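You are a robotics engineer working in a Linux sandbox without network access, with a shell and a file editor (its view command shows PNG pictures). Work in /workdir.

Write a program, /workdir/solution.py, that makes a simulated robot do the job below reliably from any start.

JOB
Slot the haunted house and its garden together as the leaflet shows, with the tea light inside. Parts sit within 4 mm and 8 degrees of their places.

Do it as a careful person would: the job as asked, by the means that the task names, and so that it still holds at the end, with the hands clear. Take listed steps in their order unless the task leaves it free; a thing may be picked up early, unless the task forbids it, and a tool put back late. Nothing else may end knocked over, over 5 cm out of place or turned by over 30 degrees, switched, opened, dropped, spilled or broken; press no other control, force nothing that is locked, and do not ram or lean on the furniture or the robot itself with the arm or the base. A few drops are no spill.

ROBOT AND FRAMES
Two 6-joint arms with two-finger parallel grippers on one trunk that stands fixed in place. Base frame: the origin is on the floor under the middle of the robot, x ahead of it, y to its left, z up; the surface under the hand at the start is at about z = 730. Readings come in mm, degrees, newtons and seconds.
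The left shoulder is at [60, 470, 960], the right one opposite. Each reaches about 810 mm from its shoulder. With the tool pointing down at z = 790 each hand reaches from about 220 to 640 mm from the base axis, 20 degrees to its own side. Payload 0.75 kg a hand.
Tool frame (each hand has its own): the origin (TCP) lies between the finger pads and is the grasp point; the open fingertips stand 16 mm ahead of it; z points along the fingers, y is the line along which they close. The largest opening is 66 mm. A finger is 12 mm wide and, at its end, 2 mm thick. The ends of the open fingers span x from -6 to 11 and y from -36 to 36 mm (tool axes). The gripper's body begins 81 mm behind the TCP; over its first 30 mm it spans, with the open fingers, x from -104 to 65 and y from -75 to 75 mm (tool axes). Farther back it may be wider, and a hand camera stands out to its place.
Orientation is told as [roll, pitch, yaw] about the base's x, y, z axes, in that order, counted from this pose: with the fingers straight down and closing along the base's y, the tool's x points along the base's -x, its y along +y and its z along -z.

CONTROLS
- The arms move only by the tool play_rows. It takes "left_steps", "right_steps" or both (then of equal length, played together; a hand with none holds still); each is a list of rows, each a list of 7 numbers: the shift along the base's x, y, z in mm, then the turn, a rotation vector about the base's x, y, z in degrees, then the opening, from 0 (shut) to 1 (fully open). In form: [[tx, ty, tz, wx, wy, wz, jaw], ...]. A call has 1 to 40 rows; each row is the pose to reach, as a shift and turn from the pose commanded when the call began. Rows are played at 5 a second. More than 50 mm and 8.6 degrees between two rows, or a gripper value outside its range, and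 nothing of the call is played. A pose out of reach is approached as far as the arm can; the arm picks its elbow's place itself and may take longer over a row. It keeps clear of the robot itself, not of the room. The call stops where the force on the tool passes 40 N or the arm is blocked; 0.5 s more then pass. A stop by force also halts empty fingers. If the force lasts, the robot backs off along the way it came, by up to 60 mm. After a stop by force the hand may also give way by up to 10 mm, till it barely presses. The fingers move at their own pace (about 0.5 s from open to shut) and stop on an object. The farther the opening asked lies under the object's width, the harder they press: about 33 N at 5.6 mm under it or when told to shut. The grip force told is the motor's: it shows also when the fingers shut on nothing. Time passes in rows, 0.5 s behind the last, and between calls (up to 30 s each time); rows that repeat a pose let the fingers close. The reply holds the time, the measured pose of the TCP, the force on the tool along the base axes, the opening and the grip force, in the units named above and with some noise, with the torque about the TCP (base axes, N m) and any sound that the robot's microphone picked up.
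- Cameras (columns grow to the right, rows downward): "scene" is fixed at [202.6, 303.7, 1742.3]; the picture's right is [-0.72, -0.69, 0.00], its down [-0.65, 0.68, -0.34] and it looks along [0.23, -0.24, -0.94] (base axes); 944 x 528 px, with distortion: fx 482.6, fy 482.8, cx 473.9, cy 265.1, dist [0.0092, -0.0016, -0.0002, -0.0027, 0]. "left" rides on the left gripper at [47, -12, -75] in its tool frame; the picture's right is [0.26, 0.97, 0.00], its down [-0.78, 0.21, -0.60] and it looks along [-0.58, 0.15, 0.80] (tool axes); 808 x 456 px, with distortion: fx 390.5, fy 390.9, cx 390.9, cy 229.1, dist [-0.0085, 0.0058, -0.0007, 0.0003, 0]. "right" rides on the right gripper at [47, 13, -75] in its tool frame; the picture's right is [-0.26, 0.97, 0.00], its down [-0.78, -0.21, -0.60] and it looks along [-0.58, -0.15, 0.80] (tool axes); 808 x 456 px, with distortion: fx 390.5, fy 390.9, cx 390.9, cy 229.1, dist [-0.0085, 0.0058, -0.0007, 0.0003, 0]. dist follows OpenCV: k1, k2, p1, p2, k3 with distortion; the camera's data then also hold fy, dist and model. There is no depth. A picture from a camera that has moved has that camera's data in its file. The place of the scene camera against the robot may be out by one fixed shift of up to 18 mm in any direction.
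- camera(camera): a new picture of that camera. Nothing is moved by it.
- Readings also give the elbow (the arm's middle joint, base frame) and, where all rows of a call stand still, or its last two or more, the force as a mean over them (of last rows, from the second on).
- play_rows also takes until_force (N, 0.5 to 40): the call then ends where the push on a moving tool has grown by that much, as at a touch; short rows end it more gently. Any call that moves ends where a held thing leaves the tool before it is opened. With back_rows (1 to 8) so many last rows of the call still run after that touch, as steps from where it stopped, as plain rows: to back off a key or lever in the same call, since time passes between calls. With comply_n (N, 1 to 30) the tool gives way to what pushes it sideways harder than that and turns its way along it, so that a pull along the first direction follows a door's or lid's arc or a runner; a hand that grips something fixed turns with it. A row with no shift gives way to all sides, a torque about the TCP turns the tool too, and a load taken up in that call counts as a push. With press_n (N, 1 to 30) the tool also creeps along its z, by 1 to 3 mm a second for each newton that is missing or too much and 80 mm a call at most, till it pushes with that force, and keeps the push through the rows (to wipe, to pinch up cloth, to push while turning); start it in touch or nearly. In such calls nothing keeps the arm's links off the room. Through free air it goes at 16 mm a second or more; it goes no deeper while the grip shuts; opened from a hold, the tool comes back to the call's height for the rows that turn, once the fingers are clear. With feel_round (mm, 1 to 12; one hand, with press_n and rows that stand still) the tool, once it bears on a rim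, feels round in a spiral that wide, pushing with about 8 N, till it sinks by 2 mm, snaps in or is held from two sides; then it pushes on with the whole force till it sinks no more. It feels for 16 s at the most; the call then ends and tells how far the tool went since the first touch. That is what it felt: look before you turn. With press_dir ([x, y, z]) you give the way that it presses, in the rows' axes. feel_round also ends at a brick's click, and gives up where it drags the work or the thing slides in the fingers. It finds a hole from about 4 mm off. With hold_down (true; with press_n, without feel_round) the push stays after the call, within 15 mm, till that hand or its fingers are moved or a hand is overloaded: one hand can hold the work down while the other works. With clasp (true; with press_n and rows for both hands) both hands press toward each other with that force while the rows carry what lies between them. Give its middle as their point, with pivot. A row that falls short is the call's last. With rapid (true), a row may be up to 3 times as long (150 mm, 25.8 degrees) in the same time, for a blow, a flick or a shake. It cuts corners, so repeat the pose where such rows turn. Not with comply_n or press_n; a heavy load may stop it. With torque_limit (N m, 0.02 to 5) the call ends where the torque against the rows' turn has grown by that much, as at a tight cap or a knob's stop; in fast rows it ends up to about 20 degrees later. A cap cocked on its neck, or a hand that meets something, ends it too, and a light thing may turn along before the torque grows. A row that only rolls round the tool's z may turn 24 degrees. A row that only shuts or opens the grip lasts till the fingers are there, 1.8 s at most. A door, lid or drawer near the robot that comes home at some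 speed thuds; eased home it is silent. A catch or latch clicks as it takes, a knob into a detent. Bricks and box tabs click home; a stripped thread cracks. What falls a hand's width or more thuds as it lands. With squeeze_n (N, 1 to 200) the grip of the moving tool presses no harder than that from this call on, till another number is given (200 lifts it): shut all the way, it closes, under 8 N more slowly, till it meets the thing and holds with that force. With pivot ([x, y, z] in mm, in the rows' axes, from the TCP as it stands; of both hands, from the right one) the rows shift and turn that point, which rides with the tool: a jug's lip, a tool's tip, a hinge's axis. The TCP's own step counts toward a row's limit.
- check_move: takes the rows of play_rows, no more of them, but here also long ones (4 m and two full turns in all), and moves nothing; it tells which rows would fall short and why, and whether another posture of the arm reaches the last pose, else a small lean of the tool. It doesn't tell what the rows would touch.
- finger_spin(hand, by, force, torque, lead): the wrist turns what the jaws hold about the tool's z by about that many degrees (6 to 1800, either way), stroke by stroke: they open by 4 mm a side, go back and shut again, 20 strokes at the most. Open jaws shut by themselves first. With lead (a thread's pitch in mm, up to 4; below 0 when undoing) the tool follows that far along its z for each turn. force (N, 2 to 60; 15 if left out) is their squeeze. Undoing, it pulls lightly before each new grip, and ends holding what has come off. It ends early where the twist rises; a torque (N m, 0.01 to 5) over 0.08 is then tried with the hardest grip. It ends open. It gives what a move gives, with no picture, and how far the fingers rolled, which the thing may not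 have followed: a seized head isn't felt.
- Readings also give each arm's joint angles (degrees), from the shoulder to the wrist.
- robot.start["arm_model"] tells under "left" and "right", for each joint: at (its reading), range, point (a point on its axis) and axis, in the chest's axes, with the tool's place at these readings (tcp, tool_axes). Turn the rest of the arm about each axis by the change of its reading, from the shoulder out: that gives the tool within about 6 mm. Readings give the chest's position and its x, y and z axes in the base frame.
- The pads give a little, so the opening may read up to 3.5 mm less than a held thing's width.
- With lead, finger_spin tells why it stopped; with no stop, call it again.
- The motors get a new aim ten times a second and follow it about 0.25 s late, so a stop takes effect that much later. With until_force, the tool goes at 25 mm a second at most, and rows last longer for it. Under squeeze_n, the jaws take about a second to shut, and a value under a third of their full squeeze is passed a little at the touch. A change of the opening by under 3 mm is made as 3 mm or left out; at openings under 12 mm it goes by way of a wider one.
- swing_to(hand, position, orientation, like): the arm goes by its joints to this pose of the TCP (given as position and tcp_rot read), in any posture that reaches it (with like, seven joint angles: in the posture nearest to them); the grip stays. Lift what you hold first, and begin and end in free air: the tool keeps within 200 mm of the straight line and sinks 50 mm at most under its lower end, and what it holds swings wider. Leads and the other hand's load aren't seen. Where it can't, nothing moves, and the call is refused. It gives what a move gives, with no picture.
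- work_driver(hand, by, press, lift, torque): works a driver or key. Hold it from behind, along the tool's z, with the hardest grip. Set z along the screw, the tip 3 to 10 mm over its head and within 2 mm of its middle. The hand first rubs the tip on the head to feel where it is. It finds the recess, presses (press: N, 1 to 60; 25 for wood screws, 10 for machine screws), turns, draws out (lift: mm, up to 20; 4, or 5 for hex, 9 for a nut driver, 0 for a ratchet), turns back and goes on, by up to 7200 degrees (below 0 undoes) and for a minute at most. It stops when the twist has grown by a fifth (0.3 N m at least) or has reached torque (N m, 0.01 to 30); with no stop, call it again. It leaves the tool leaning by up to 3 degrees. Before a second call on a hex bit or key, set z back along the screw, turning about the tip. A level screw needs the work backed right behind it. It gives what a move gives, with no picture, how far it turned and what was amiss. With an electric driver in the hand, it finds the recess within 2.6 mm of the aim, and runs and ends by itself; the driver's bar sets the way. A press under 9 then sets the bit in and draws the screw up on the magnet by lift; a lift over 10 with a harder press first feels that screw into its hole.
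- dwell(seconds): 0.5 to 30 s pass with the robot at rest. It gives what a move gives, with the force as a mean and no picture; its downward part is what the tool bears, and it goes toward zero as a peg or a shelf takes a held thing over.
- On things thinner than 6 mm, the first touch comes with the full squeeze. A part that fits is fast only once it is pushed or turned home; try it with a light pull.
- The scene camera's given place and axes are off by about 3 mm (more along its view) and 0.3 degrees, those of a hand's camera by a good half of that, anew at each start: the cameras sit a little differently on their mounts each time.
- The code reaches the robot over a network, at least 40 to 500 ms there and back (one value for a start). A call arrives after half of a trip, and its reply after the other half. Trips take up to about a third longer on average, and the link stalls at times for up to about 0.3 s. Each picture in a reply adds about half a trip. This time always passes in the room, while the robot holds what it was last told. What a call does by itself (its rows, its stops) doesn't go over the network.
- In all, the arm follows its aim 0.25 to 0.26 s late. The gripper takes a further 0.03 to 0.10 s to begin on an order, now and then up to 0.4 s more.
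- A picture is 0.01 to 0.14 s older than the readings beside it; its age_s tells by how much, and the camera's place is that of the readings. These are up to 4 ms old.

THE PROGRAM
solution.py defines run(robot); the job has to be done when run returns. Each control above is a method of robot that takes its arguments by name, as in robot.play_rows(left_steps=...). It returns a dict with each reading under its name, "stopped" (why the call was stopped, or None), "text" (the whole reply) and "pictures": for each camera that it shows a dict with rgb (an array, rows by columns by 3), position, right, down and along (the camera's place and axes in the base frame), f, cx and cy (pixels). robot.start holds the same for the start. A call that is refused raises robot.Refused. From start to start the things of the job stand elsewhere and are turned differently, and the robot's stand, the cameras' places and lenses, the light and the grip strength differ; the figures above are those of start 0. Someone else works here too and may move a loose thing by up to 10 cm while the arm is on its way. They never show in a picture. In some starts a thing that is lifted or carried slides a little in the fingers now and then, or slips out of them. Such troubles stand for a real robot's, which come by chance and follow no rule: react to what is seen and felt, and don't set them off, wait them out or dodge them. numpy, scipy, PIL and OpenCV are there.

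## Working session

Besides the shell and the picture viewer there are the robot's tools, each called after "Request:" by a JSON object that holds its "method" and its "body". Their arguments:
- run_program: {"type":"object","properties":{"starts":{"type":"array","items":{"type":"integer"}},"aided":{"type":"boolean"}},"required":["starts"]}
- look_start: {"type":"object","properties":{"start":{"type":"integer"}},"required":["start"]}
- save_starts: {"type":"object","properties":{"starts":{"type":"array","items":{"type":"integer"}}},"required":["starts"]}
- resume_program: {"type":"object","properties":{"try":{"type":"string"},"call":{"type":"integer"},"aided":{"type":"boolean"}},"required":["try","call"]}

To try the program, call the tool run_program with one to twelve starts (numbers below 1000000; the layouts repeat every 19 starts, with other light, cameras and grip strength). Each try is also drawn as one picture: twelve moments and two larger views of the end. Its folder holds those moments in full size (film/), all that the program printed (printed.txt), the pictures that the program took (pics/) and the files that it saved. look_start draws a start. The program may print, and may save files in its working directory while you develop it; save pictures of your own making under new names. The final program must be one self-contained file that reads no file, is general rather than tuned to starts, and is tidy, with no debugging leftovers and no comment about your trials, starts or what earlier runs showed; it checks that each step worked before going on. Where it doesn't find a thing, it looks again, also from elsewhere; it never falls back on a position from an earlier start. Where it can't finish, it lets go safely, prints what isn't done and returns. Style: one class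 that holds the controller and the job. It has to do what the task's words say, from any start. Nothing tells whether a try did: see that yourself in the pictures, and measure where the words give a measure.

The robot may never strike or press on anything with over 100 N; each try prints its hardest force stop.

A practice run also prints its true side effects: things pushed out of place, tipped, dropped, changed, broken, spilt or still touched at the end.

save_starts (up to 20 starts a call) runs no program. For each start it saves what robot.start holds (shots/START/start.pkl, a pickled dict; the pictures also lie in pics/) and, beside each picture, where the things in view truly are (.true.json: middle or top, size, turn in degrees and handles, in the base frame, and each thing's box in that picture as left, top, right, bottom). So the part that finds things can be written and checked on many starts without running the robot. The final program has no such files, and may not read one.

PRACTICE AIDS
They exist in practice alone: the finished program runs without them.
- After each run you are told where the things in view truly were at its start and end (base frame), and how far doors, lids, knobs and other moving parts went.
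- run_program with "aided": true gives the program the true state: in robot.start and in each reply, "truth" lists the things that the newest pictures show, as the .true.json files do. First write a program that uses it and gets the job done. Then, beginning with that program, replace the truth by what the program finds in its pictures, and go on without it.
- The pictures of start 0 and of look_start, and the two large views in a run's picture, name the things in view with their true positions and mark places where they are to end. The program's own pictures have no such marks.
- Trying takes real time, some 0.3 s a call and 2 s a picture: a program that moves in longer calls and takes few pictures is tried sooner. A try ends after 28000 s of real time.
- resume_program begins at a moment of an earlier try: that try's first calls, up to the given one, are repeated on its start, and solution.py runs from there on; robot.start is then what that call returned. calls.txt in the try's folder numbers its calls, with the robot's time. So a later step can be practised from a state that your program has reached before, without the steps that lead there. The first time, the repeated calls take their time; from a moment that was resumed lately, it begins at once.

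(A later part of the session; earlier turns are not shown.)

```bash
cd /workdir; cat src/f_job.py
```

```text
# ------------------------------------------------------------------- the job

TABLE_HEIGHT, MAT = 730.0, 9.0
BACKED_OFF, PADS = shift(-36 * Z), shift((2.5, 0, 8))
NUDGE, DETOUR = 42.0, 6.0
# How far a frame may be out before a fit: along its three axes, then about them.
BOARD_PLAY = np.array([4, 4, 3, 0.7, 0.7, 2])
LOOSE_PLAY = np.array([6, 6, 6, 1.5, 1.5, 6])
FALLEN_PLAY = np.array([6, 6, 6, 8, 8, 8])
SLOTTED_PLAY = np.array([1.5, 1.5, 1, 2, 0.7, 1])
GRIP_PLAY = np.array([4, 1, 4, 0.7, 5, 0.7])
GIVEN_PLAY = np.array([2, 2, 2, 0.5, 0.5, 0.5])
OWN_VIEW_PLAY = np.array([0.5, 0.5, 0.5, 0.15, 0.15, 0.15])
OTHER_VIEW_PLAY = np.array([3, 3, 3, 0.7, 0.7, 0.7])
# Joint offsets, joint flex per N m, and the camera's seat on its mount.
CALIBRATION_PLAY = np.array([0.7, 1.2, 1.2, 1.5, 1.5, 3, 0.01, 0.15, 0.3, 0.7, 0.7, 0.01,
                             1.2, 1.2, 1.2, 0.15, 0.15, 0.15])


def loosen(thing):
    """Lets a thing stand by itself, where it is."""
    attach(thing, None)
    thing.play = BOARD_PLAY if thing.name in BOARDS else FALLEN_PLAY if is_card(thing) else LOOSE_PLAY


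class HouseBuilder:
    """The controller of both arms, and the job. A step that goes wrong raises RuntimeError."""

    def __init__(self, robot):
        self.robot, self.random, self.kinds = robot, np.random.default_rng(0), kinds()
        self.arms = [self.make_arm(side) for side in MIRROR]
        self.arms[0].other, self.arms[1].other = self.arms[::-1]
        self.note(robot.start)
        self.things, self.set_parts = [], {}
        self.base, self.floor, self.mat = self.new_thing("base"), floor_at(TABLE_HEIGHT + 150), None

    def make_arm(self, side):
        picture, hand = self.robot.start["pictures"][side], frame(side + " hand")
        mount = inverse(read_pose(self.robot.start, side)) @ picture_pose(picture)
        blank = make_view(picture, mount, 1, [])
        return Record(hand=hand, side=side, grip=frame("grip", hand, PADS), held=None,
                      style=None, setbacks=0, command=read_pose(self.robot.start, side),
                      opening=FULL_OPENING, read_mount=mount, mount=mount, gain=np.ones(3),
                      lens=blank.lens, size=blank.size, calibration=np.zeros(18),
                      lag=np.zeros((2, 6)))

    # ---- moving

    def locate(self, arm, read):
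        arm.read = joints_for(arm.side, read)
        arm.joints = arm.read + joint_errors(arm.side, arm.calibration, arm.read)
        arm.hand.local = tool_pose(arm.side, arm.joints)

    def note(self, reply):
        for arm in self.arms:
            self.locate(arm, read_pose(reply, arm.side))
            arm.width, arm.angles = reply[arm.side + "_grip_width"], reply[arm.side + "_joint angles"]

    def lag_of(self, arm, joints, ways):
        return joint_lag(arm.side, joints, ways) + arm.lag[0] + ways * arm.lag[1]

    def take_command(self, arm):
        """Commands the pose that the arm rests in, so that rows have a known origin."""
        pose = tool_pose(arm.side, arm.read - self.lag_of(arm, arm.read, 0))
        angles = Rotation.from_matrix((pose @ TOOL_DOWN)[:3, :3]).as_euler("xyz", degrees=True)
        with contextlib.suppress(self.robot.Refused):
            self.note(self.robot.swing_to(hand=arm.side, position=pose[:3, 3].tolist(),
                                          orientation=angles.tolist(), like=list(arm.angles)))
            arm.command = pose

    def send(self, arm, poses, **options):
        """Plays commanded poses as rows, in as many calls as they need."""
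        queue = []
        for start, end in zip([arm.command, *poses], poses):
            size = step_of(inverse(start) @ end)
            count = 1 + int(max(length(size[:3]) / 45, length(size[3:]) / 7))
            queue += list(between(start, end, np.arange(1, count + 1) / count))
        while queue:
            batch = np.array(queue[:40])
            spins = step_of(batch @ inverse(arm.command))[:, 3:]
            count = np.argmax(np.r_[length(spins) > 120, True])
            rows = np.c_[batch[:, :3, 3] - arm.command[:3, 3], spins,
                         np.full(len(batch), arm.opening / FULL_OPENING)][:count]
            reply = self.robot.play_rows(**{arm.side + "_steps": rows.round(4).tolist()}, **options)
            self.note(reply)
            arm.command, queue = batch[count - 1], queue[count:]
            short = [key for key in reply if "out of reach" in key]
            if reply["stopped"] or short:
                arm.command = read_pose(reply, arm.side)
                for each in self.arms:
                    self.take_command(each)
                raise RuntimeError(f"the {arm.side} arm stopped: {reply['stopped'] or reply[short[0]]}")

    def follow(self, arm, path, touching=False):
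        """Moves along true joint angles, one set a row, leading each joint by its lag."""
        if np.isnan(path).any():
            raise RuntimeError(f"the {arm.side} arm doesn't reach that far")
        path, ways = np.vstack([arm.joints, path]), [np.zeros(6)]
        for change in np.diff(path, axis=0):
            ways.append(np.clip(ways[-1] + change / 0.04, -1, 1))
        ways[0] = 0.8 * ways[min(2, len(ways) - 1)]
        read = path - joint_errors(arm.side, arm.calibration, path)
        read = path - joint_errors(arm.side, arm.calibration, read)
        self.send(arm, tool_pose(arm.side, read - self.lag_of(arm, read, np.array(ways))))
        if not touching:
            miss = np.clip(arm.joints - path[-1], -0.5, 0.5) * (np.abs(ways[-1]) > 0.99)
            arm.lag += 0.2 * np.array([miss, miss * ways[-1]])
            if length((world(arm.hand) - tool_pose(arm.side, path[-1]))[:3, 3]) > 4:
                self.take_command(arm)

    def trace(self, arm, poses, touching=False):
        self.follow(arm, joints_for(arm.side, np.asarray(poses)), touching)

    def glide(self, arm, pose, pitch=4.0, touching=False):
        """Moves the hand straight to a pose, so many mm a row."""
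        size = step_of(inverse(world(arm.hand)) @ pose)
        count = 1 + int(max(length(size[:3]), 2 * length(size[3:])) / pitch)
        shares = np.r_[np.arange(0.5, count), count] / count
        self.trace(arm, between(world(arm.hand), pose, shares), touching)

    def set_opening(self, arm, opening):
        if opening != arm.opening:
            arm.opening = opening
            self.send(arm, [arm.command])

    # ---- finding a way

    def bodies(self, arm, joints=None):
        joints = arm.joints if joints is None else joints
        return [frame("gripper", None, tool_pose(arm.side, joints), shape=gripper(round(arm.width))),
                frame("forearm", None, joint_frames(arm.side, joints)[2], shape=FOREARM_BULK)]

    def obstacles(self, but):
        """All but one thing, and but what rides on it while it is carried."""
        load = but if but and self.holder_of(but) else None
        return [self.floor, STAND] + [thing for thing in self.things
                                      if thing is not but and not rides_on(thing, load)]

    def in_hand(self, arm):
        return inverse(world(arm.hand)) @ world(arm.held)

    def clearance(self, arm, joints, obstacles, enough=ROOMY):
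        hands = tool_pose(arm.side, joints)
        movers = [(gripper(round(arm.width)), hands),
                  (FOREARM_BULK, joint_frames(arm.side, joints)[2])]
        if arm.held:
            movers.append((arm.held.shape, hands @ self.in_hand(arm)))
        return np.min([gaps_between(model, poses, obstacles, enough) for model, poses in movers], axis=0)

    def rows_through(self, arm, corners):
        """Joint angles along straight lines between postures, eased at both ends."""
        fine = np.vstack([np.linspace(a, b, 25) for a, b in zip(corners, corners[1:])])
        hands = tool_pose(arm.side, fine)
        sizes = step_of(inverse(hands[:-1]) @ hands[1:])
        efforts = np.max([length(sizes[:, :3]) / 32, length(sizes[:, 3:]) / 6.5,
                          np.abs(np.diff(fine, axis=0)).max(1) / 8], axis=0)
        done = np.r_[0, np.cumsum(efforts + 1e-6)]
        paces = np.r_[0.2, 0.5, np.ones(int(done[-1])), 0.6, 0.3, 0.1]
        marks = np.cumsum(paces) / paces.sum() * done[-1]
        return np.stack([np.interp(marks, done, angles) for angles in fine.T], axis=1)

    def slowed(self, arm, path, gaps):
        """The same path, with shorter rows where it passes close to things."""
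        steps = length(np.diff(tool_pose(arm.side, path)[:, :3, 3], axis=0))
        counts = np.ceil(steps / (6 + 1.2 * np.clip(np.minimum(gaps[:-1], gaps[1:]), 0, None)))
        return np.vstack([path[0], *(np.linspace(a, b, int(count) + 1)[1:]
                                     for a, b, count in zip(path, path[1:], counts))])

    def find_path(self, arm, goal):
        """A free way to a posture: straight, or over poses above its two ends. None if none."""
        obstacles = self.obstacles(arm.held) + self.bodies(arm.other)
        ends = np.array([arm.joints, goal])
        hands, gaps = tool_pose(arm.side, ends), self.clearance(arm, ends, obstacles, 25)
        inward = unit((shoulder(arm.side) - hands[:, :3, 3]) * (1, 1, 0))
        best, best_slack, spread = None, -np.inf, self.random.uniform
        for attempt in range(60 if gaps[1] > 0 else 0):
            rises = spread(0, 220, (2, 1)) if attempt > 4 else 40 * attempt
            offsets = rises * (Z + inward * spread(0, 0.2 + attempt / 25, (2, 1)))
            offsets += self.random.normal(0, attempt, (2, 3)) - hands[:, :3, 2] * (attempt % 3) * 30
            vias = joints_for(arm.side, shift(offsets) @ hands)
            path = self.rows_through(arm, [arm.joints, *vias[joint_room(vias) > -4], goal])
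            away = length(tool_pose(arm.side, path)[:, None, :3, 3] - hands[:, :3, 3])
            found = self.clearance(arm, path, obstacles, 25)
            slack = (found - np.minimum(25, (gaps + 0.3 * away).min(1))).min()
            least = np.minimum(6, (gaps - 1.5 + 0.1 * away).min(1))
            if slack > best_slack and (found > least).all():
                best, best_slack = self.slowed(arm, path, found), slack
            if best_slack > -2 - attempt / 4:
                break
        return best

    def travel(self, arm, *goals):
        """Goes to the first of some postures that it has a free way to. An idle other arm steps
        aside where it must."""
        idle = not arm.other.held
        for goal in filter(lambda joints: joint_room(joints) > -4, goals):
            crowded = idle and self.clearance(arm, goal[None], self.bodies(arm.other))[0] < 45
            path = None if crowded else self.find_path(arm, goal)
            if path is None and idle:
                self.park(arm.other)
                path, idle = self.find_path(arm, goal), False
            if path is not None:
                return self.follow(arm, path)
        raise RuntimeError(f"the {arm.side} arm finds no free way")

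    def park(self, arm):
        pose = shift((330, -340 * MIRROR[arm.side], 1040)) @ TOOL_DOWN
        path = self.find_path(arm, joints_for(arm.side, pose))
        if path is not None:
            self.follow(arm, path)

    # ---- looking

    def look(self, arm):
        picture = self.robot.camera(camera=arm.side)["pictures"][arm.side]
        self.locate(arm, picture_pose(picture) @ inverse(arm.read_mount))
        view = make_view(picture, world(arm.hand) @ arm.mount, arm.gain,
                         self.bodies(arm) + self.bodies(arm.other))
        view.side = arm.side
        return view

    def viewpoints(self, arm, focus, near, far, count=30):
        """Free postures with the camera on a point, the handiest first."""
        tries, spread, found = 4000, self.random.uniform, []
        outward = heading(focus - shoulder(arm.side))
        hands = (turn(Z, outward + spread(-80, 80, tries)) @ turn(Y, -spread(-20, 88, tries))
                 @ TOOL_DOWN @ turn(Z, spread(-180, 180, tries)))
        sights = (hands @ arm.mount)[:, :3, :3] @ unit((0, -0.15, 1))
        eyes = focus - sights * spread(near, far, (tries, 1))
        hands[:, :3, 3] = eyes - hands[:, :3, :3] @ arm.mount[:3, 3]
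        joints = joints_for(arm.side, hands)
        costs = strain(joints) + np.abs(joints - arm.joints).max(1) / 60 + spread(0, 2, tries)
        for some in np.array_split(joints[np.argsort(costs)[:np.isfinite(costs).sum()]], 12):
            some = some[self.clearance(arm, some, self.obstacles(arm.held), 26) > 25]
            if arm.other.held:
                some = some[self.clearance(arm, some, self.bodies(arm.other), 41) > 40]
            found += list(some)
            if len(found) >= count:
                break
        if not found:
            raise RuntimeError(f"the {arm.side} camera gets no view")
        return np.array(found[:count])

    def idle_arm(self, point):
        """The empty hand that is nearest to a point."""
        arm = self.arms[int(point[1] < 0)]
        return arm.other if arm.held else arm

    def holder_of(self, thing):
        return next((arm for arm in self.arms if arm.held is thing), None)

    def freedom(self, thing):
        return (thing.parent, GRIP_PLAY) if self.holder_of(thing) else (thing, thing.play)

    def aim_at(self, arm, thing, anchors=(), then=None):
        """Takes the camera to where it will place a thing best, by itself or against anchors."""
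        def doubt(joints):
            view = self.foresee(arm, joints)
            free = [(thing, (3, 3, 3, 1, 3, 1))] + [(view, OTHER_VIEW_PLAY)] * bool(anchors)
            detour = sum(np.abs(joints - end).max() for end in (arm.joints, then) if end is not None)
            return foreseen_doubt(view, [thing, *anchors], self.things, free) + detour / 1200

        self.set_opening(arm, FULL_OPENING)
        focus = carry(world(thing), thing.shape.middle * (0.4 if anchors else 1))
        near = 110 + thing.shape.radius
        choices = self.viewpoints(arm, focus, near, near + (150 if arm.other.held else 100), 40)
        self.travel(arm, *sorted(choices, key=doubt)[:4])

    def measure(self, views, needed, around=(), search=16, free=None, strict=False):
        """Fits things, with all on the same boards, to views; the first view sets the frame.
        Unless the pictures agree with the fit (if strict: each one on the base), all stays as it
        was."""
        roots = [root_of(thing) for thing in (*needed, *around)]
        targets = sorted((thing for thing in self.things if any(rides_on(thing, root) for root in roots)),
                         key=lambda thing: id(root_of(thing)))
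        free = (free or [self.freedom(thing) for thing in targets]) + [
            (view, OWN_VIEW_PLAY if view.side == views[0].side else OTHER_VIEW_PLAY) for view in views[1:]]
        before = [node.local for node, _ in free]
        result = fit(views, targets, self.things, free, search)
        good = all(count >= 20 and share > 0.45
                   for count, share in (agreement(result, thing) for thing in (*needed, None)))
        for hits in (hits_of(result, self.base, view) for view in views if strict):
            good = good and (len(hits) < 40 or hits.mean() > 0.55)
        for (node, _), local in zip(free, before):
            if not good or not any(rides_on(thing, node) for thing in (*needed, *around)):
                node.local = local
        return result if good else None

    def recognise(self, thing, views, tiles, attitudes, key=None):
        """Puts a thing at its likeliest place in the views, and tells how well it fits there."""
        others, best = [other for other in self.things if not rides_on(other, thing)], (0, thing.local)
        found = sorted((sighting for view in views
                        for sighting in sightings(view, thing, others, tiles, attitudes, key)[:3]),
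                       key=lambda sighting: -sighting[0])
        twins = [carry(world(other), other.shape.middle) for other in others
                 if other.name == thing.name]
        for _, thing.local in found[:3]:
            result = fit(views, [thing], others + [thing], [(thing, thing.play)], 0, (7, 5, 3, 2))
            if all(length(carry(thing.local, thing.shape.middle) - twin) > 15 for twin in twins):
                best = max(best, (rating_of(result, thing), thing.local), key=lambda rated: rated[0])
        rating, thing.local = best
        return rating

    def yaws(self, thing, span, pose):
        """A pose turned about the upright, in steps fine enough for the thing to be recognised."""
        reach = length(carry(pose, thing.shape.cloud)[:, :2]).max()
        count = int(np.radians(span) * reach / (1.7 * max(3, thing.shape.radius / 25))) + 1
        return turn(Z, ((np.arange(count) + 0.5) / count - 0.5) * span) @ pose

    def bench_tiles(self, z):
        return grid(np.arange(220, 780, TILE), np.arange(-810, 811, TILE), [z])

    def foresee(self, arm, joints):
        """The view that a posture would give, without its picture."""
        camera = tool_pose(arm.side, joints) @ arm.mount
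        return frame("view", None, camera, lens=arm.lens, size=arm.size, screens=screens_for(
            camera, self.bodies(arm, joints) + self.bodies(arm.other)))

    def shown_in(self, view, spots):
        """Whether a view shows spots on the bench whole, with the room above them."""
        eye = world(view)[:3, 3]
        around = (spots + np.array([(30, 0, 0), (-30, 0, 0), (0, 30, 0), (0, -30, 0), (0, 0, 70)])[:, None])
        around = around.reshape(-1, 3)
        clear = in_frame(view, pixels(view, around)) & ~hidden_by_robot(view, around)
        aslant = length((spots - eye)[:, :2]) > 70
        return clear.reshape(5, -1).all(0) & aslant & (length(spots - eye) < 460)

    def survey_views(self, centre, reach=np.inf):
        """Pictures that cover the bench, from a centre outward."""
        unseen = grid(np.arange(270, 700, 42), np.arange(-660, 661, 44), [centre[2]])
        unseen = unseen[length(unseen - centre) < reach]
        while len(unseen):
            remoteness = length((unseen - centre) * (1, 0.7, 1))
            spot, worth = unseen[remoteness.argmin()], np.exp((remoteness.min() - remoteness) / 150)
            arm, seen = self.idle_arm(spot), length(unseen - spot) < 1
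            try:
                self.set_opening(arm, FULL_OPENING)
                self.travel(arm, max(self.viewpoints(arm, spot, 290, 390, 40), key=lambda joints:
                                     worth @ self.shown_in(self.foresee(arm, joints), unseen)))
                view = self.look(arm)
                seen |= self.shown_in(view, unseen)
                yield view
            except RuntimeError:
                seen = length(unseen - spot) < 60
            unseen = unseen[~seen]

    def views_round(self, focus):
        """Pictures of a point: from above, then from sides that are as unlike as can be."""
        arm, sights = self.idle_arm(focus), []
        self.set_opening(arm, FULL_OPENING)
        for _ in range(4):
            choices = self.viewpoints(arm, focus, 260, 330, 150)
            alongs = unit(focus - (tool_pose(arm.side, choices) @ arm.mount)[:, :3, 3])
            novelty = np.min([angle_between(alongs, sight) for sight in sights] or 0, axis=0)
            self.travel(arm, *choices[np.argsort(0.6 * angle_between(alongs, -Z) - novelty)[:5]])
            sights.append(unit(focus - (world(arm.hand) @ arm.mount)[:3, 3]))
            yield self.look(arm)

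    # ---- finding the base, and calibrating the arms on it

    def find_base(self):
        ground, self.base.play = TABLE_HEIGHT + MAT, 3 * BOARD_PLAY
        if not any(self.spot(self.base, view, self.base.kind.rests, ground)
                   for view in self.survey_views(np.array([470, 0, ground]))):
            raise RuntimeError("the base is nowhere to be seen")
        self.things.append(self.base)

    def sight_base(self, arm):
        """The base's pose in the camera, with its weights; None where it isn't seen well."""
        view, pose = self.look(arm), self.base.local
        attitudes = self.yaws(self.base, 16, turn(Z, heading(pose[:2, 0])))
        result = (self.recognise(self.base, [view], [pose[:3, 3]], attitudes) > 0.5
                  and self.measure([view], [self.base], search=0))
        seen, self.base.local = inverse(world(view)) @ self.base.local, pose
        if not result:
            return None
        lawn = carry(world(view) @ seen, grid(np.arange(-135, 140, 15), (-60, -15, 15, 90), [0]))
        lawn = pixels(view, lawn[~hidden_by_robot(view, lawn)])
        colour = np.median(sample(view.rgb, lawn[in_frame(view, lawn)][None])[0], axis=0)
        doubt = inverse(result.information) + np.diag((0.3, 0.3, 0.3, 0.08, 0.08, 0.08)) ** 2
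        return Record(arm=arm, read=arm.read, seen=seen, gain=arm.gain * colour / GREEN,
                      weights=np.linalg.cholesky(inverse(doubt)).T)

    def solve_calibration(self, sights):
        def base_at(values):
            return shift(values[36:39]) @ turn(Z, values[39])

        def misses(values):
            found = [values[:36] / np.tile(CALIBRATION_PLAY, 2),
                     [(values[38] - TABLE_HEIGHT - MAT - SLAB) / 3]]
            for arm, calibration in zip(self.arms, values[:36].reshape(2, 18)):
                own = [sight for sight in sights if sight.arm is arm]
                if own:
                    read, seen, weights = (np.array([getattr(sight, key) for sight in own])
                                           for key in ("read", "seen", "weights"))
                    cameras = (tool_pose(arm.side, read + joint_errors(arm.side, calibration, read))
                               @ arm.read_mount @ moved(calibration[12:]))
                    found.append((weights @ step_of(inverse(cameras @ seen) @ base_at(values))[..., None]).ravel())
            return np.concatenate(found)

        start = np.r_[self.arms[0].calibration, self.arms[1].calibration,
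                      self.base.local[:3, 3], heading(self.base.local[:2, 0])]
        values = least_squares(misses, start, loss="soft_l1", f_scale=2).x
        self.base.local = base_at(values)
        for arm, arm.calibration in zip(self.arms, values[:36].reshape(2, 18)):
            arm.mount = arm.read_mount @ moved(arm.calibration[12:])
            self.locate(arm, tool_pose(arm.side, arm.read))

    def calibrate(self):
        """Each camera looks at the base from postures as unlike as can be."""
        sights = []
        for arm in self.arms:
            tried, own = [], []
            while len(own) < 7:
                if len(tried) == 14:
                    raise RuntimeError(f"the {arm.side} camera doesn't see the base well")
                focus = carry(self.base.local, np.r_[self.random.uniform(-40, 40, 2), 0])
                choices = self.viewpoints(arm, focus, 200, 330, 80)
                choices = choices[(tool_pose(arm.side, choices) @ arm.mount)[:, 2, 2] < -0.6]
                novelty = np.min([length((choices - joints) * (2, 2, 2, 1, 1, 0.7))
                                  for joints in tried or [arm.joints]], axis=0)
                self.travel(arm, *choices[np.argsort(-novelty if tried else novelty)[:5]])
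                tried.append(arm.joints)
                sight = self.sight_base(arm)
                if sight:
                    own.append(sight)
                    arm.gain = np.median([sight.gain for sight in own], axis=0)
                    self.solve_calibration(sights + own)
            sights += own
            self.park(arm)
        self.base.play = BOARD_PLAY
        self.mat, self.base.home = self.base.local[2, 3] - SLAB, self.base.local

    # ---- finding the parts

    def racks(self):
        return [thing for thing in self.things if thing.name == "rack"]

    def missing(self):
        names = [task.name for task in LEAFLET] + ["rack", "rack", "leaflet"]
        for thing in self.things:
            if thing.name in names:
                names.remove(thing.name)
        return names

    def new_thing(self, name):
        kind, play = self.kinds[name], BOARD_PLAY if name in BOARDS else LOOSE_PLAY
        return frame(name, shape=kind.shape, kind=kind, play=play)

    def find_cards(self, rack, views):
        """Takes the best fitting cards in a rack one by one, as the front ones hide others."""
        tiles = carry(rack.local, grid((-38, 38), (-76, 0, 76), [0]))
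        while True:
            rated = []
            for name in dict.fromkeys(self.missing()):
                part = self.new_thing(name)
                if is_card(part):
                    part.play = SLOTTED_PLAY * (2, 2, 1, 1, 1, 1)
                    sunk = -10 - min(0, part.shape.cloud[:, 2].min() * 10 / TAB)
                    attitude = shift(sunk * Z) @ turn(Z, heading(rack.local[:2, 0]) + 90)
                    rated.append((self.recognise(part, views, tiles, [attitude]), part))
            count = len(self.things)
            for rating, part in sorted(rated, key=lambda pair: -pair[0]):
                spot = part.local[:3, 3]
                if rating > 0.55 and all(length((spot - world(other)[:3, 3])[:2]) > 35
                                         for other in self.things if other.parent is rack):
                    part.home, part.play = part.local, SLOTTED_PLAY
                    attach(part, rack)
                    self.things.append(part)
            if len(self.things) == count:
                return

    def read_rack(self, rack):
        """Looks at the faces of a rack's cards from two sides."""
        arm, views = self.arms[int(rack.local[1, 3] < 0)], []
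        front = rack.local[:3, 0] * -np.sign(rack.local[0, 0])
        for sideways in (-0.3, 0.3):
            wanted = -(front + Z + sideways * rack.local[:3, 1])
            focus = carry(rack.local, 25 * Z)
            choices = self.viewpoints(arm, focus, 240, 320, 80)
            cameras = tool_pose(arm.side, choices) @ arm.mount
            askew = angle_between(cameras[:, :3, 2], wanted) + 40 * (1 - np.abs(cameras[:, :3, 0] @ rack.local[:3, 1]))
            self.travel(arm, *choices[np.argsort(askew)[:5]])
            views.append(self.look(arm))
        attitudes = self.yaws(rack, 10, turn(Z, heading(rack.local[:2, 0])))
        if self.recognise(rack, views, [rack.local[:3, 3]], attitudes) > 0.4:
            self.find_cards(rack, views)
        if not any(thing.parent is rack for thing in self.things):
            self.things.remove(rack)
        return views

    def spot(self, thing, view, rests, ground):
        """Whether a view shows a thing in one of some rests, on a top of that height."""
        tiles, best = self.bench_tiles(ground), (0.52, None)
        for pose, key in rests:
            span = 360 / len(thing.kind.turns) if pose[2, 2] > 0.99 else 360
            if thing.name == "leaflet":
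                tiles, span = tiles[tiles[:, 0] > self.base.local[0, 3] + 100], 16
            rating = self.recognise(thing, [view], tiles, self.yaws(thing, span, pose), key)
            best = max(best, (rating, thing.local), key=lambda rated: rated[0])
        if best[1] is not None:
            thing.local = best[1]
        return best[1] is not None

    def board_under(self, thing):
        spot = np.r_[carry(world(thing), thing.shape.middle)[:2], self.mat + SLAB / 2]
        return next((board for board in [self.base] + self.racks()
                     if distance_to(board.shape, carry(inverse(board.local), spot[None])) < 0), None)

    def stands_free(self, thing):
        """Whether a thing lies clear of the boards, rather than in one of them."""
        boards = [other for other in self.things if other.name in ("base", "rack")]
        low = carry(thing.local, thing.shape.cloud)
        low = low[low[:, 2] < low[:, 2].min() + 2] * (1, 1, 0) + (self.mat + SLAB / 2) * Z
        return all((distance_to(board.shape, carry(inverse(board.local), low)) < -4).mean() < 0.3
                   for board in boards)

    def survey(self):
        """Looks over the bench till every thing is found, and a second time if need be."""
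        for again in (False, True):
            for first in self.survey_views(self.base.local[:3, 3] - SLAB * Z):
                views = [first]
                for view in views:
                    for thing in map(self.new_thing, reversed(self.missing())):
                        rests = thing.kind.rests + thing.kind.falls * again
                        if self.spot(thing, view, rests, self.mat - 3) and self.stands_free(thing):
                            thing.home = thing.local
                            self.things.append(thing)
                            views += self.read_rack(thing) if thing.name == "rack" else []
                if not any(self.kinds[name].rests or again for name in self.missing()):
                    break
            for rack in self.racks() * 2:
                if self.missing():
                    self.read_rack(rack)
            if not self.missing():
                self.floor = floor_at(self.mat)
                return
        raise RuntimeError("nowhere to be seen: " + ", ".join(self.missing()))
```

```bash
cd /workdir; cat src/g_job.py; cat src/a_geom.py; cat src/b_arm.py
```

```text
    # ---- choosing grasps

    def holds(self, part, pose, style, task=None):
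        """For each arm: what the grasps of a style cost for lifting a part from a pose, or for
        setting it there in a task, and how the part is best turned for each. Infinite where the
        arm can't."""
        gives = give_of(part, pose, bool(task))
        twists = (part.kind.turns[:, None] @ gives).reshape(-1, 4, 4)
        rise, opening = (task.depth + HOVER, style.snug) if task else (LIFT, style.opening)
        ground = min(self.mat, carry(pose, part.shape.cloud)[:, 2].min())
        obstacles = [floor_at(ground)] + self.obstacles(part)[1:]
        costs = np.full((2, len(twists), len(style.grasps)), np.inf)
        for k, twist in enumerate(() if task and task.depth and style.weak else twists):
            hands = shift(7 * style.pinch * Z) @ pose @ twist @ style.grasps
            for arm, own in zip(self.arms, costs):
                own[k] = awkwardness(arm.side, hands, rise) + 2 * bool(k % len(gives))
            near = costs[:, k].min(0) < costs[:, :k].min(1, initial=np.inf).max(0)
            costs[:, k, near] += crowding(hands[near], max(rise, LIFT), opening, obstacles)
            costs[:, k, ~near] = np.inf
        return {arm.side: Record(costs=own.min(0), twists=twists[own.argmin(0)])
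                for arm, own in zip(self.arms, costs)}

    def as_held(self, arm):
        """An arm's style, with the one grasp that it has."""
        grasps = inverse(self.in_hand(arm))[None]
        return Record(**{**vars(arm.style), "grasps": grasps, "costs": np.zeros(1)})

    def starts(self, part):
        """For each arm and style: the costs of the grasps with which a part's way may begin."""
        holder = self.holder_of(part)
        if holder:
            return [Record(arm=holder, style=self.as_held(holder), costs=np.zeros(1),
                           twists=np.eye(4)[None])]
        return [Record(arm=arm, style=style, costs=hold.costs + style.costs, twists=hold.twists)
                for style in part.kind.styles if lies_flat(part) or not style.pinch
                for arm, hold in zip(self.arms, self.holds(part, world(part), style).values())]

    def meeting_place(self, giver, part, held_by, taken_by):
        """The giver's posture for passing a part over in free air; None where there is none."""
        taker, tries = giver.other, 5000
        poses = shift(self.random.uniform((280, -110, 950), (460, 110, 1090), (tries, 3)))
        poses[:, :3, :3] = Rotation.random(tries, self.random).as_matrix()
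        postures = [joints_for(arm.side, poses @ grasp @ back)
                    for back in (np.eye(4), BACKED_OFF)
                    for arm, grasp in ((giver, held_by), (taker, taken_by))]
        costs = sum(strain(joints) + np.abs(joints[:, 3:]).sum(1) / 300 for joints in postures)
        for k in np.argsort(costs)[:min(12, np.isfinite(costs).sum())]:
            giving, taking = self.bodies(giver, postures[0][k]), self.bodies(taker, postures[1][k])
            gaps = [gaps_between(body.shape, body.local[None], self.obstacles(part) + others)[0]
                    for body, others in zip(giving + taking, (taking[1:], taking, [], []))]
            if min(gaps) > 30:
                return postures[0][k]
        return None

    def plan_handover(self, part, start, onward):
        """The cheapest pair of grasps that both hands can have on a part at once."""
        usual, turns, best = part.kind.styles[0], part.kind.turns, Record(cost=np.inf)
        usable = varied(usual.grasps, onward, 250)
        takes = (turns[:, None] @ usual.grasps[usable]).reshape(-1, 4, 4)
        for k in varied(start.style.grasps, start.costs, 600):
            grasp = start.style.grasps[k]
            totals = start.costs[k] + np.tile(onward[usable], len(turns)) + DETOUR
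            totals += np.maximum(0, 130 - angle_between(takes[:, :3, 2], grasp[:3, 2])) / 30
            hopeful = np.flatnonzero((totals < best.cost - 0.3)
                                     & (length(takes[:, :3, 3] - grasp[:3, 3]) > 22))
            holder = [frame("gripper", None, grasp, shape=gripper(start.style.opening))]
            gaps = gaps_between(gripper(usual.opening), takes[hopeful], holder, 14)
            totals = np.where(gaps > 4, totals[hopeful] + (14 - gaps) ** 2 / 25, np.inf)
            if totals.min(initial=np.inf) < best.cost - 0.3:
                take = takes[hopeful[totals.argmin()]]
                posture = self.meeting_place(start.arm, part, grasp, take)
                if posture is not None:
                    best = Record(cost=totals.min(), start=start, index=k, way="handover",
                                  take=take, posture=posture)
        return best

    def free_spots(self, part):
        """Poses in which a solid part could stand: on the lawn, or on the mat between things."""
        foot, base = -part.shape.cloud[:, 2].min(), world(self.base)
        others = [thing for thing in self.obstacles(part)[1:] if thing is not self.base]
        lawn = grid(np.arange(-100, 101, 25), np.arange(-60, 61, 30), [foot])
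        lawn = shift(carry(base, lawn[length(lawn[:, :2] - (-116, 50)) > 55]))
        homes = np.array([thing.home[:2, 3] for thing in self.things if thing.name != "leaflet"])
        pairs, shares = self.random.choice(homes, (2, 400)), self.random.uniform(0.2, 0.8, (400, 1))
        mat = shift(np.c_[shares * pairs[0] + (1 - shares) * pairs[1], np.full(400, self.mat + foot)])
        for spots, near in ((lawn, others), (mat, others + [self.base])):
            spots = spots @ turn(Z, self.random.uniform(0, 360, len(spots)))
            spots = spots[gaps_between(part.shape, spots, near) > 14]
            yield from sorted(spots, key=lambda spot: length(spot[:2, 3] - (300, 0)))[:20]

    def stopovers(self, part, task):
        """Tasks that put a part down on its way; a card can only wait in a fence's empty slot."""
        if not is_card(part):
            return [step(part.name, "base", inverse(world(self.base)) @ spot, 0)
                    for spot in self.free_spots(part)]
        return [other for other in LEAFLET
                if other.name == "fence" and other is not task and other.number not in self.set_parts
                and part.kind.peg and part.kind.peg.toe[0] < 26]

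    def plan_stopover(self, part, start, onward, task):
        """The cheapest spot at which to put a part down, to take it anew."""
        best = Record(cost=np.inf)
        for stop in self.stopovers(part, task):
            spot = self.goal_of(stop)
            there = self.holds(part, spot, start.style, stop)[start.arm.side].costs
            there = there + start.costs + (2 if is_card(part) else 1.5) * DETOUR
            if there.min() < best.cost:
                cost = there.min() + min((hold.costs + onward[side]).min() for side, hold
                                         in self.holds(part, spot, part.kind.styles[0]).items())
                if cost < best.cost:
                    best = Record(cost=cost, start=start, index=there.argmin(), way="stopover",
                                  task=stop)
        return best

    def plan(self, part, task):
        """The cheapest way on for a part: straight to its place, by a handover or by a stopover."""
        usual, goal, options = part.kind.styles[0], self.goal_of(task), []
        settings = self.holds(part, goal, usual, task)
        onward = {side: usual.costs + hold.costs for side, hold in settings.items()}
        starts = sorted(self.starts(part), key=lambda start: start.costs.min())
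        for start in starts:
            own = settings if start.style is usual else self.holds(part, goal, start.style, task)
            costs = start.costs + own[start.arm.side].costs
            costs += 3 * DETOUR * start.arm.setbacks * (start.arm.held is part)
            options.append(Record(cost=costs.min(), start=start, index=costs.argmin(),
                                  way="straight", task=task))
        for start in starts:
            arm, least = start.arm, start.costs.min() + DETOUR
            passed = np.minimum(onward[arm.other.side],
                                usual.costs + onward[arm.side].min() + DETOUR)
            if least + passed.min() < min(option.cost for option in options):
                options.append(self.plan_handover(part, start, passed))
            if least + DETOUR < min(option.cost for option in options):
                options.append(self.plan_stopover(part, start, onward, task))
        return min(options, key=lambda option: option.cost)

    def named(self, name):
        return next(thing for thing in self.things if thing.name == name)

    def goal_of(self, task):
        return world(self.named(task.on)) @ task.place

    def ideal_of(self, task):
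        """A task's goal if all beneath it stood just as the leaflet shows."""
        beneath = [other for other in LEAFLET if other.name == task.on]
        return (self.ideal_of(beneath[0]) if beneath else world(self.base)) @ task.place

    # ---- choosing where the boards should lie

    def loose_parts(self):
        return [thing for thing in self.things
                if thing.parent is None and thing.name not in BOARDS]

    def board_moves(self, board, turns):
        """The poses near a board's first one that it can slide to, each with its cost."""
        spots = [0 * Z] + [reach * turn(Z, yaw)[:3, 0] for reach in (NUDGE / 2, NUDGE)
                           for yaw in range(0, 360, 30)]
        poses = shift(np.array(spots))[:, None] @ board.home @ turn(Z, np.array(turns, float))
        others = [thing for thing in self.things if thing.name in BOARDS and thing is not board]
        least = min(3, gaps_between(board.shape, board.local[None], others)[0] - 1)
        for pose in poses.reshape(-1, 4, 4):
            way, size = between(board.local, pose, (0.3, 0.6, 1)), step_of(inverse(board.local) @ pose)
            if gaps_between(board.shape, way, others).min() > least:
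                pushes = gaps_between(board.shape, way, self.loose_parts()).min() < 2
                yield pose, DETOUR * (1 + pushes) + length(size[:3]) / 20 + abs(size[5]) / 8

    def demands_on_base(self):
        """For each step of the leaflet: the hand's poses over the base that it could be done
        with, their costs, and what fetching the part would add for each arm."""
        built = [frame("base", shape=self.base.shape)]
        for task in LEAFLET:
            part = self.new_thing(task.name)
            part.local = next(thing.local for thing in built if thing.name == task.on) @ task.place
            gives, usual = give_of(part, part.local, True), part.kind.styles[0]
            hands = part.local @ part.kind.turns[:, None, None] @ gives[:, None] @ usual.grasps
            costs = usual.costs + 2 * (np.arange(len(gives)) > 0)[:, None] + 0 * hands[..., 0, 0]
            hands, costs = hands[hands[..., 2, 2] < -0.3], costs[hands[..., 2, 2] < -0.3]
            costs += crowding(hands, task.depth + HOVER, usual.snug, built + [floor_at(-SLAB)])
            some = varied(hands, costs, 300)
            fetch = np.minimum(DETOUR, reach_costs(self.named(task.name)))
            yield hands[some], costs[some], task.depth + HOVER, fetch - fetch.min()
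            built.append(part)

    def best_base_pose(self):
        """Where the base lets the arms reach all its slots best; None if that is where it lies."""
        demands = list(self.demands_on_base())

        def cost(move):
            pose, effort = move
            return effort + sum(
                min((costs + awkwardness(side, pose @ hands, rise)).min(initial=40) + extra
                    for side, extra in zip(MIRROR, fetch)) for hands, costs, rise, fetch in demands)

        pose, effort = min([(self.base.local, 0), *self.board_moves(self.base, range(-24, 25, 12))], key=cost)
        return pose if effort else None

    def best_rack_pose(self, rack, part, task, cost):
        """A pose for a rack that makes a part in it or behind it easier to fetch, or None."""
        def promise(move):
            rack.local, effort = move
            if part.parent is not rack:
                return effort - length(world(part)[:3, 3] - rack.local[:3, 3]) / 4
            return effort + 2 * min(reach_costs(part))

        pose, best = rack.local, None
        for rack.local, effort in sorted(list(self.board_moves(rack, (-15, 0, 15))), key=promise)[:3]:
            total = self.plan(part, task).cost + effort / 2
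            if total < cost:
                best, cost = rack.local, total
        rack.local = pose
        return best

"""Slots a card haunted house and its garden together, as its leaflet shows.

Lengths are in mm and angles in degrees. Every thing, hand and camera is a
frame in one tree. Edge models of the things are fitted to the pictures of the
hand cameras, which places the things and calibrates the arms. One hand sets a
part while the other watches; a part that no single arm can both fetch and set
changes hands on its way.
"""
import contextlib
import functools
import itertools
from types import SimpleNamespace as Record

import cv2
import numpy as np
from scipy.optimize import least_squares
from scipy.spatial import ConvexHull
from scipy.spatial.transform import Rotation

# ------------------------------------------------------------------ geometry

X, Y, Z = np.eye(3)


def length(vectors):
    return np.linalg.norm(vectors, axis=-1)


def unit(vectors):
    return np.asarray(vectors, float) / length(vectors)[..., None]


def shift(offset):
    """The pose, or poses, for a shift."""
    pose = np.tile(np.eye(4), np.shape(offset)[:-1] + (1, 1))
    pose[..., :3, 3] = offset
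    return pose


def turn(axis, degrees):
    """The pose, or poses, for a turn about a unit axis."""
    x, y, z = axis
    cross = np.array([[0, -z, y, 0], [z, 0, -x, 0], [-y, x, 0, 0], [0, 0, 0, 0]])
    angle = np.radians(degrees)[..., None, None]
    return np.eye(4) + np.sin(angle) * cross + (1 - np.cos(angle)) * (cross @ cross)


def moved(step):
    """The pose for a shift and a rotation vector."""
    pose = shift(step[:3])
    pose[:3, :3] = cv2.Rodrigues(np.radians(np.asarray(step[3:], float)))[0]
    return pose


def step_of(pose):
    """The shift and the rotation vector of a pose, or of poses."""
    spin = Rotation.from_matrix(pose[..., :3, :3]).as_rotvec(degrees=True)
    return np.concatenate([pose[..., :3, 3], spin], axis=-1)


inverse = np.linalg.inv


def carry(pose, points):
    """Points of a frame, or of frames, in the parent frame."""
    turned = np.asarray(points, float) @ np.swapaxes(pose[..., :3, :3], -1, -2)
    return turned + (pose[:3, 3] if pose.ndim == 2 else pose[..., None, :3, 3])


def from_axes(x, y, z, origin=(0, 0, 0)):
    left, _, right = np.linalg.svd(np.array([x, y, z], float).T)
    pose = shift(origin)
    pose[:3, :3] = left @ right
    return pose


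def about(point, pose):
    """The same turn, made about a point."""
    return shift(point) @ pose @ shift(-np.asarray(point, float))


def between(start, end, shares):
    """Poses on the straight way from one pose to another."""
    step = step_of(inverse(start) @ end)
    return np.array([start @ moved(step * share) for share in shares])


def staged(stages, rows):
    """Rows of numbers that pass through stages, each in its given row."""
    return np.array([np.interp(np.arange(rows[-1] + 1), rows, values) for values in zip(*stages)]).T


def grid(*axes):
    return np.stack(np.meshgrid(*axes, indexing="ij"), axis=-1).reshape(-1, len(axes))


def heading(vectors):
    return np.degrees(np.arctan2(vectors[..., 1], vectors[..., 0]))


def angle_between(a, b):
    return np.degrees(np.arccos(np.clip((unit(a) * unit(b)).sum(-1), -1, 1)))


def frame(name, parent=None, local=np.eye(4), **details):
    return Record(identity=object(), name=name, parent=parent, local=local, **details)


def world(node):
    return node.local if node.parent is None else world(node.parent) @ node.local


def root_of(node):
    return node if node.parent is None else root_of(node.parent)


def rides_on(node, other):
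    return node is not None and (node is other or rides_on(node.parent, other))


def attach(node, parent):
    """Hangs a frame under another one, or under none, without moving it."""
    pose = world(node)
    node.parent = parent
    node.local = pose if parent is None else inverse(world(parent)) @ pose


# ---------------------------------------------------------------------- arms

MIRROR = {"left": -1, "right": 1}
TOOL_DOWN = np.diag([-1.0, 1.0, -1.0, 1.0])
UPPER_ARM, FOREARM, WRIST_TO_TOOL = np.array([59.55, 0, 300]), 300.0, 199.8
JOINT_LOW = np.array([-100, -90, 24, -165, 14, -168])
JOINT_HIGH = np.array([120, 66, 165, 165, 118, 168])
# (joint that carries it, kg, place in that joint's frame)
MASSES = [(1, 0.8, (39, 0, 195)), (2, 0.75, (0, 0, 165)), (5, 0.75, (-20, 0, 95))]
SAG, LOAD_STICTION = np.array([[0, 0.15, 0.18, 0.4, 0, 0], [0, 0.1, 0.12, 0, 0, 0]])
STICTION = np.array([0.1, 0.15, 0.15, 0.22, 0.3, 0.2])
FULL_OPENING, FINGERTIP = 66.0, 16.0


def shoulder(side):
    return np.array([60.0, -470.0 * MIRROR[side], 960.0])


def joint_axes(side):
    roll = MIRROR[side] * Z
    return roll, Y, Y, roll, Y, roll


def joint_frames(side, joints):
    offsets = shoulder(side), 0 * Z, UPPER_ARM, FOREARM * Z, 0 * Z, 0 * Z
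    frames, pose = [], np.eye(4)
    for offset, axis, angle in zip(offsets, joint_axes(side), np.moveaxis(joints, -1, 0)):
        pose = pose @ shift(offset) @ turn(axis, angle)
        frames.append(pose)
    return frames


def tool_pose(side, joints):
    return joint_frames(side, joints)[-1] @ shift(WRIST_TO_TOOL * Z)


def joints_for(side, poses):
    """The joint angles for tool poses, elbow up; NaN where out of reach."""
    wrist = poses[..., :3, 3] - WRIST_TO_TOOL * poses[..., :3, 2] - shoulder(side)
    span, upper = length(wrist), length(UPPER_ARM)
    crook = np.degrees(np.arctan2(UPPER_ARM[0], UPPER_ARM[2]))
    with np.errstate(invalid="ignore"):
        bend = np.arccos((span ** 2 - upper ** 2 - FOREARM ** 2) / (2 * upper * FOREARM))
        rise = np.arccos((span ** 2 + upper ** 2 - FOREARM ** 2) / (2 * upper * span))
    waist, elbow = heading(wrist), np.degrees(bend) + crook
    lift = angle_between(wrist, Z) - np.degrees(rise) - crook
    rest = turn(Y, -lift - elbow) @ turn(Z, -waist) @ poses
    twist, pitch = heading(rest[..., :3, 2]), angle_between(rest[..., :3, 2], Z)
    roll = heading(rest[..., 2, :2] * (-1, 1))
    sign = MIRROR[side]
    return np.stack([sign * waist, lift, elbow, sign * twist, pitch, sign * roll], axis=-1)


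def joint_room(joints):
    """How far the joints are from their nearest limit; below zero beyond it."""
    room = np.minimum(joints - JOINT_LOW, JOINT_HIGH - joints).min(-1)
    short_of_forearm = 95 + 1.2 * np.maximum(0, 150 - np.abs(joints[..., 5])) - joints[..., 4]
    return np.nan_to_num(np.minimum(room, short_of_forearm), nan=-99.0)


def strain(joints):
    """A cost for postures near the limits; infinite well beyond them."""
    room = joint_room(joints)
    cost = (np.maximum(0, 24 - room) / 14) ** 2 + (np.maximum(0, 5 - room) / 3) ** 2
    return np.where(room > -4, cost, np.inf)


def gravity_loads(side, joints, masses=MASSES):
    """The torque of the arm's own weight, or of other masses, on each joint, in N m."""
    frames = joint_frames(side, joints)
    loads = np.zeros(np.shape(joints))
    for carrier, mass, place in masses:
        centre = frames[carrier][..., :3, :] @ (*place, 1)
        for j, axis in enumerate(joint_axes(side)[:carrier + 1]):
            lever, hinge = centre - frames[j][..., :3, 3], frames[j][..., :3, :3] @ axis
            moment = lever[..., 0] * hinge[..., 1] - lever[..., 1] * hinge[..., 0]
            loads[..., j] += 0.00981 * mass * moment
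    return loads


def joint_errors(side, calibration, joints):
    """How far the links stand from the motors' readings: offsets, and flex under load."""
    return calibration[:6] + calibration[6:12] * gravity_loads(side, joints)


def joint_lag(side, joints, ways):
    """How far the soft joints rest from their command after moving the given ways (-1 to 1)."""
    loads = gravity_loads(side, joints)
    return SAG * loads - ways * (STICTION + LOAD_STICTION * np.abs(loads))


def yielding_way(side, joints, point):
    """The way that a point of the tool gives under a weight. The soft arm presses straight down
    when its command creeps this way."""
    loads = gravity_loads(side, joints, [(5, 1, point + WRIST_TO_TOOL * Z)])
    ends = carry(tool_pose(side, np.array([joints, joints + SAG * loads])), [point])
    return unit(ends[1, 0] - ends[0, 0])


def read_pose(reply, side):
    pose = shift(reply[side + "_position"])
    pose[:3, :3] = Rotation.from_euler("xyz", reply[side + "_tcp_rot"], degrees=True).as_matrix()
    return pose @ TOOL_DOWN


def picture_pose(picture):
    return from_axes(picture["right"], picture["down"], picture["along"], picture["position"])
```

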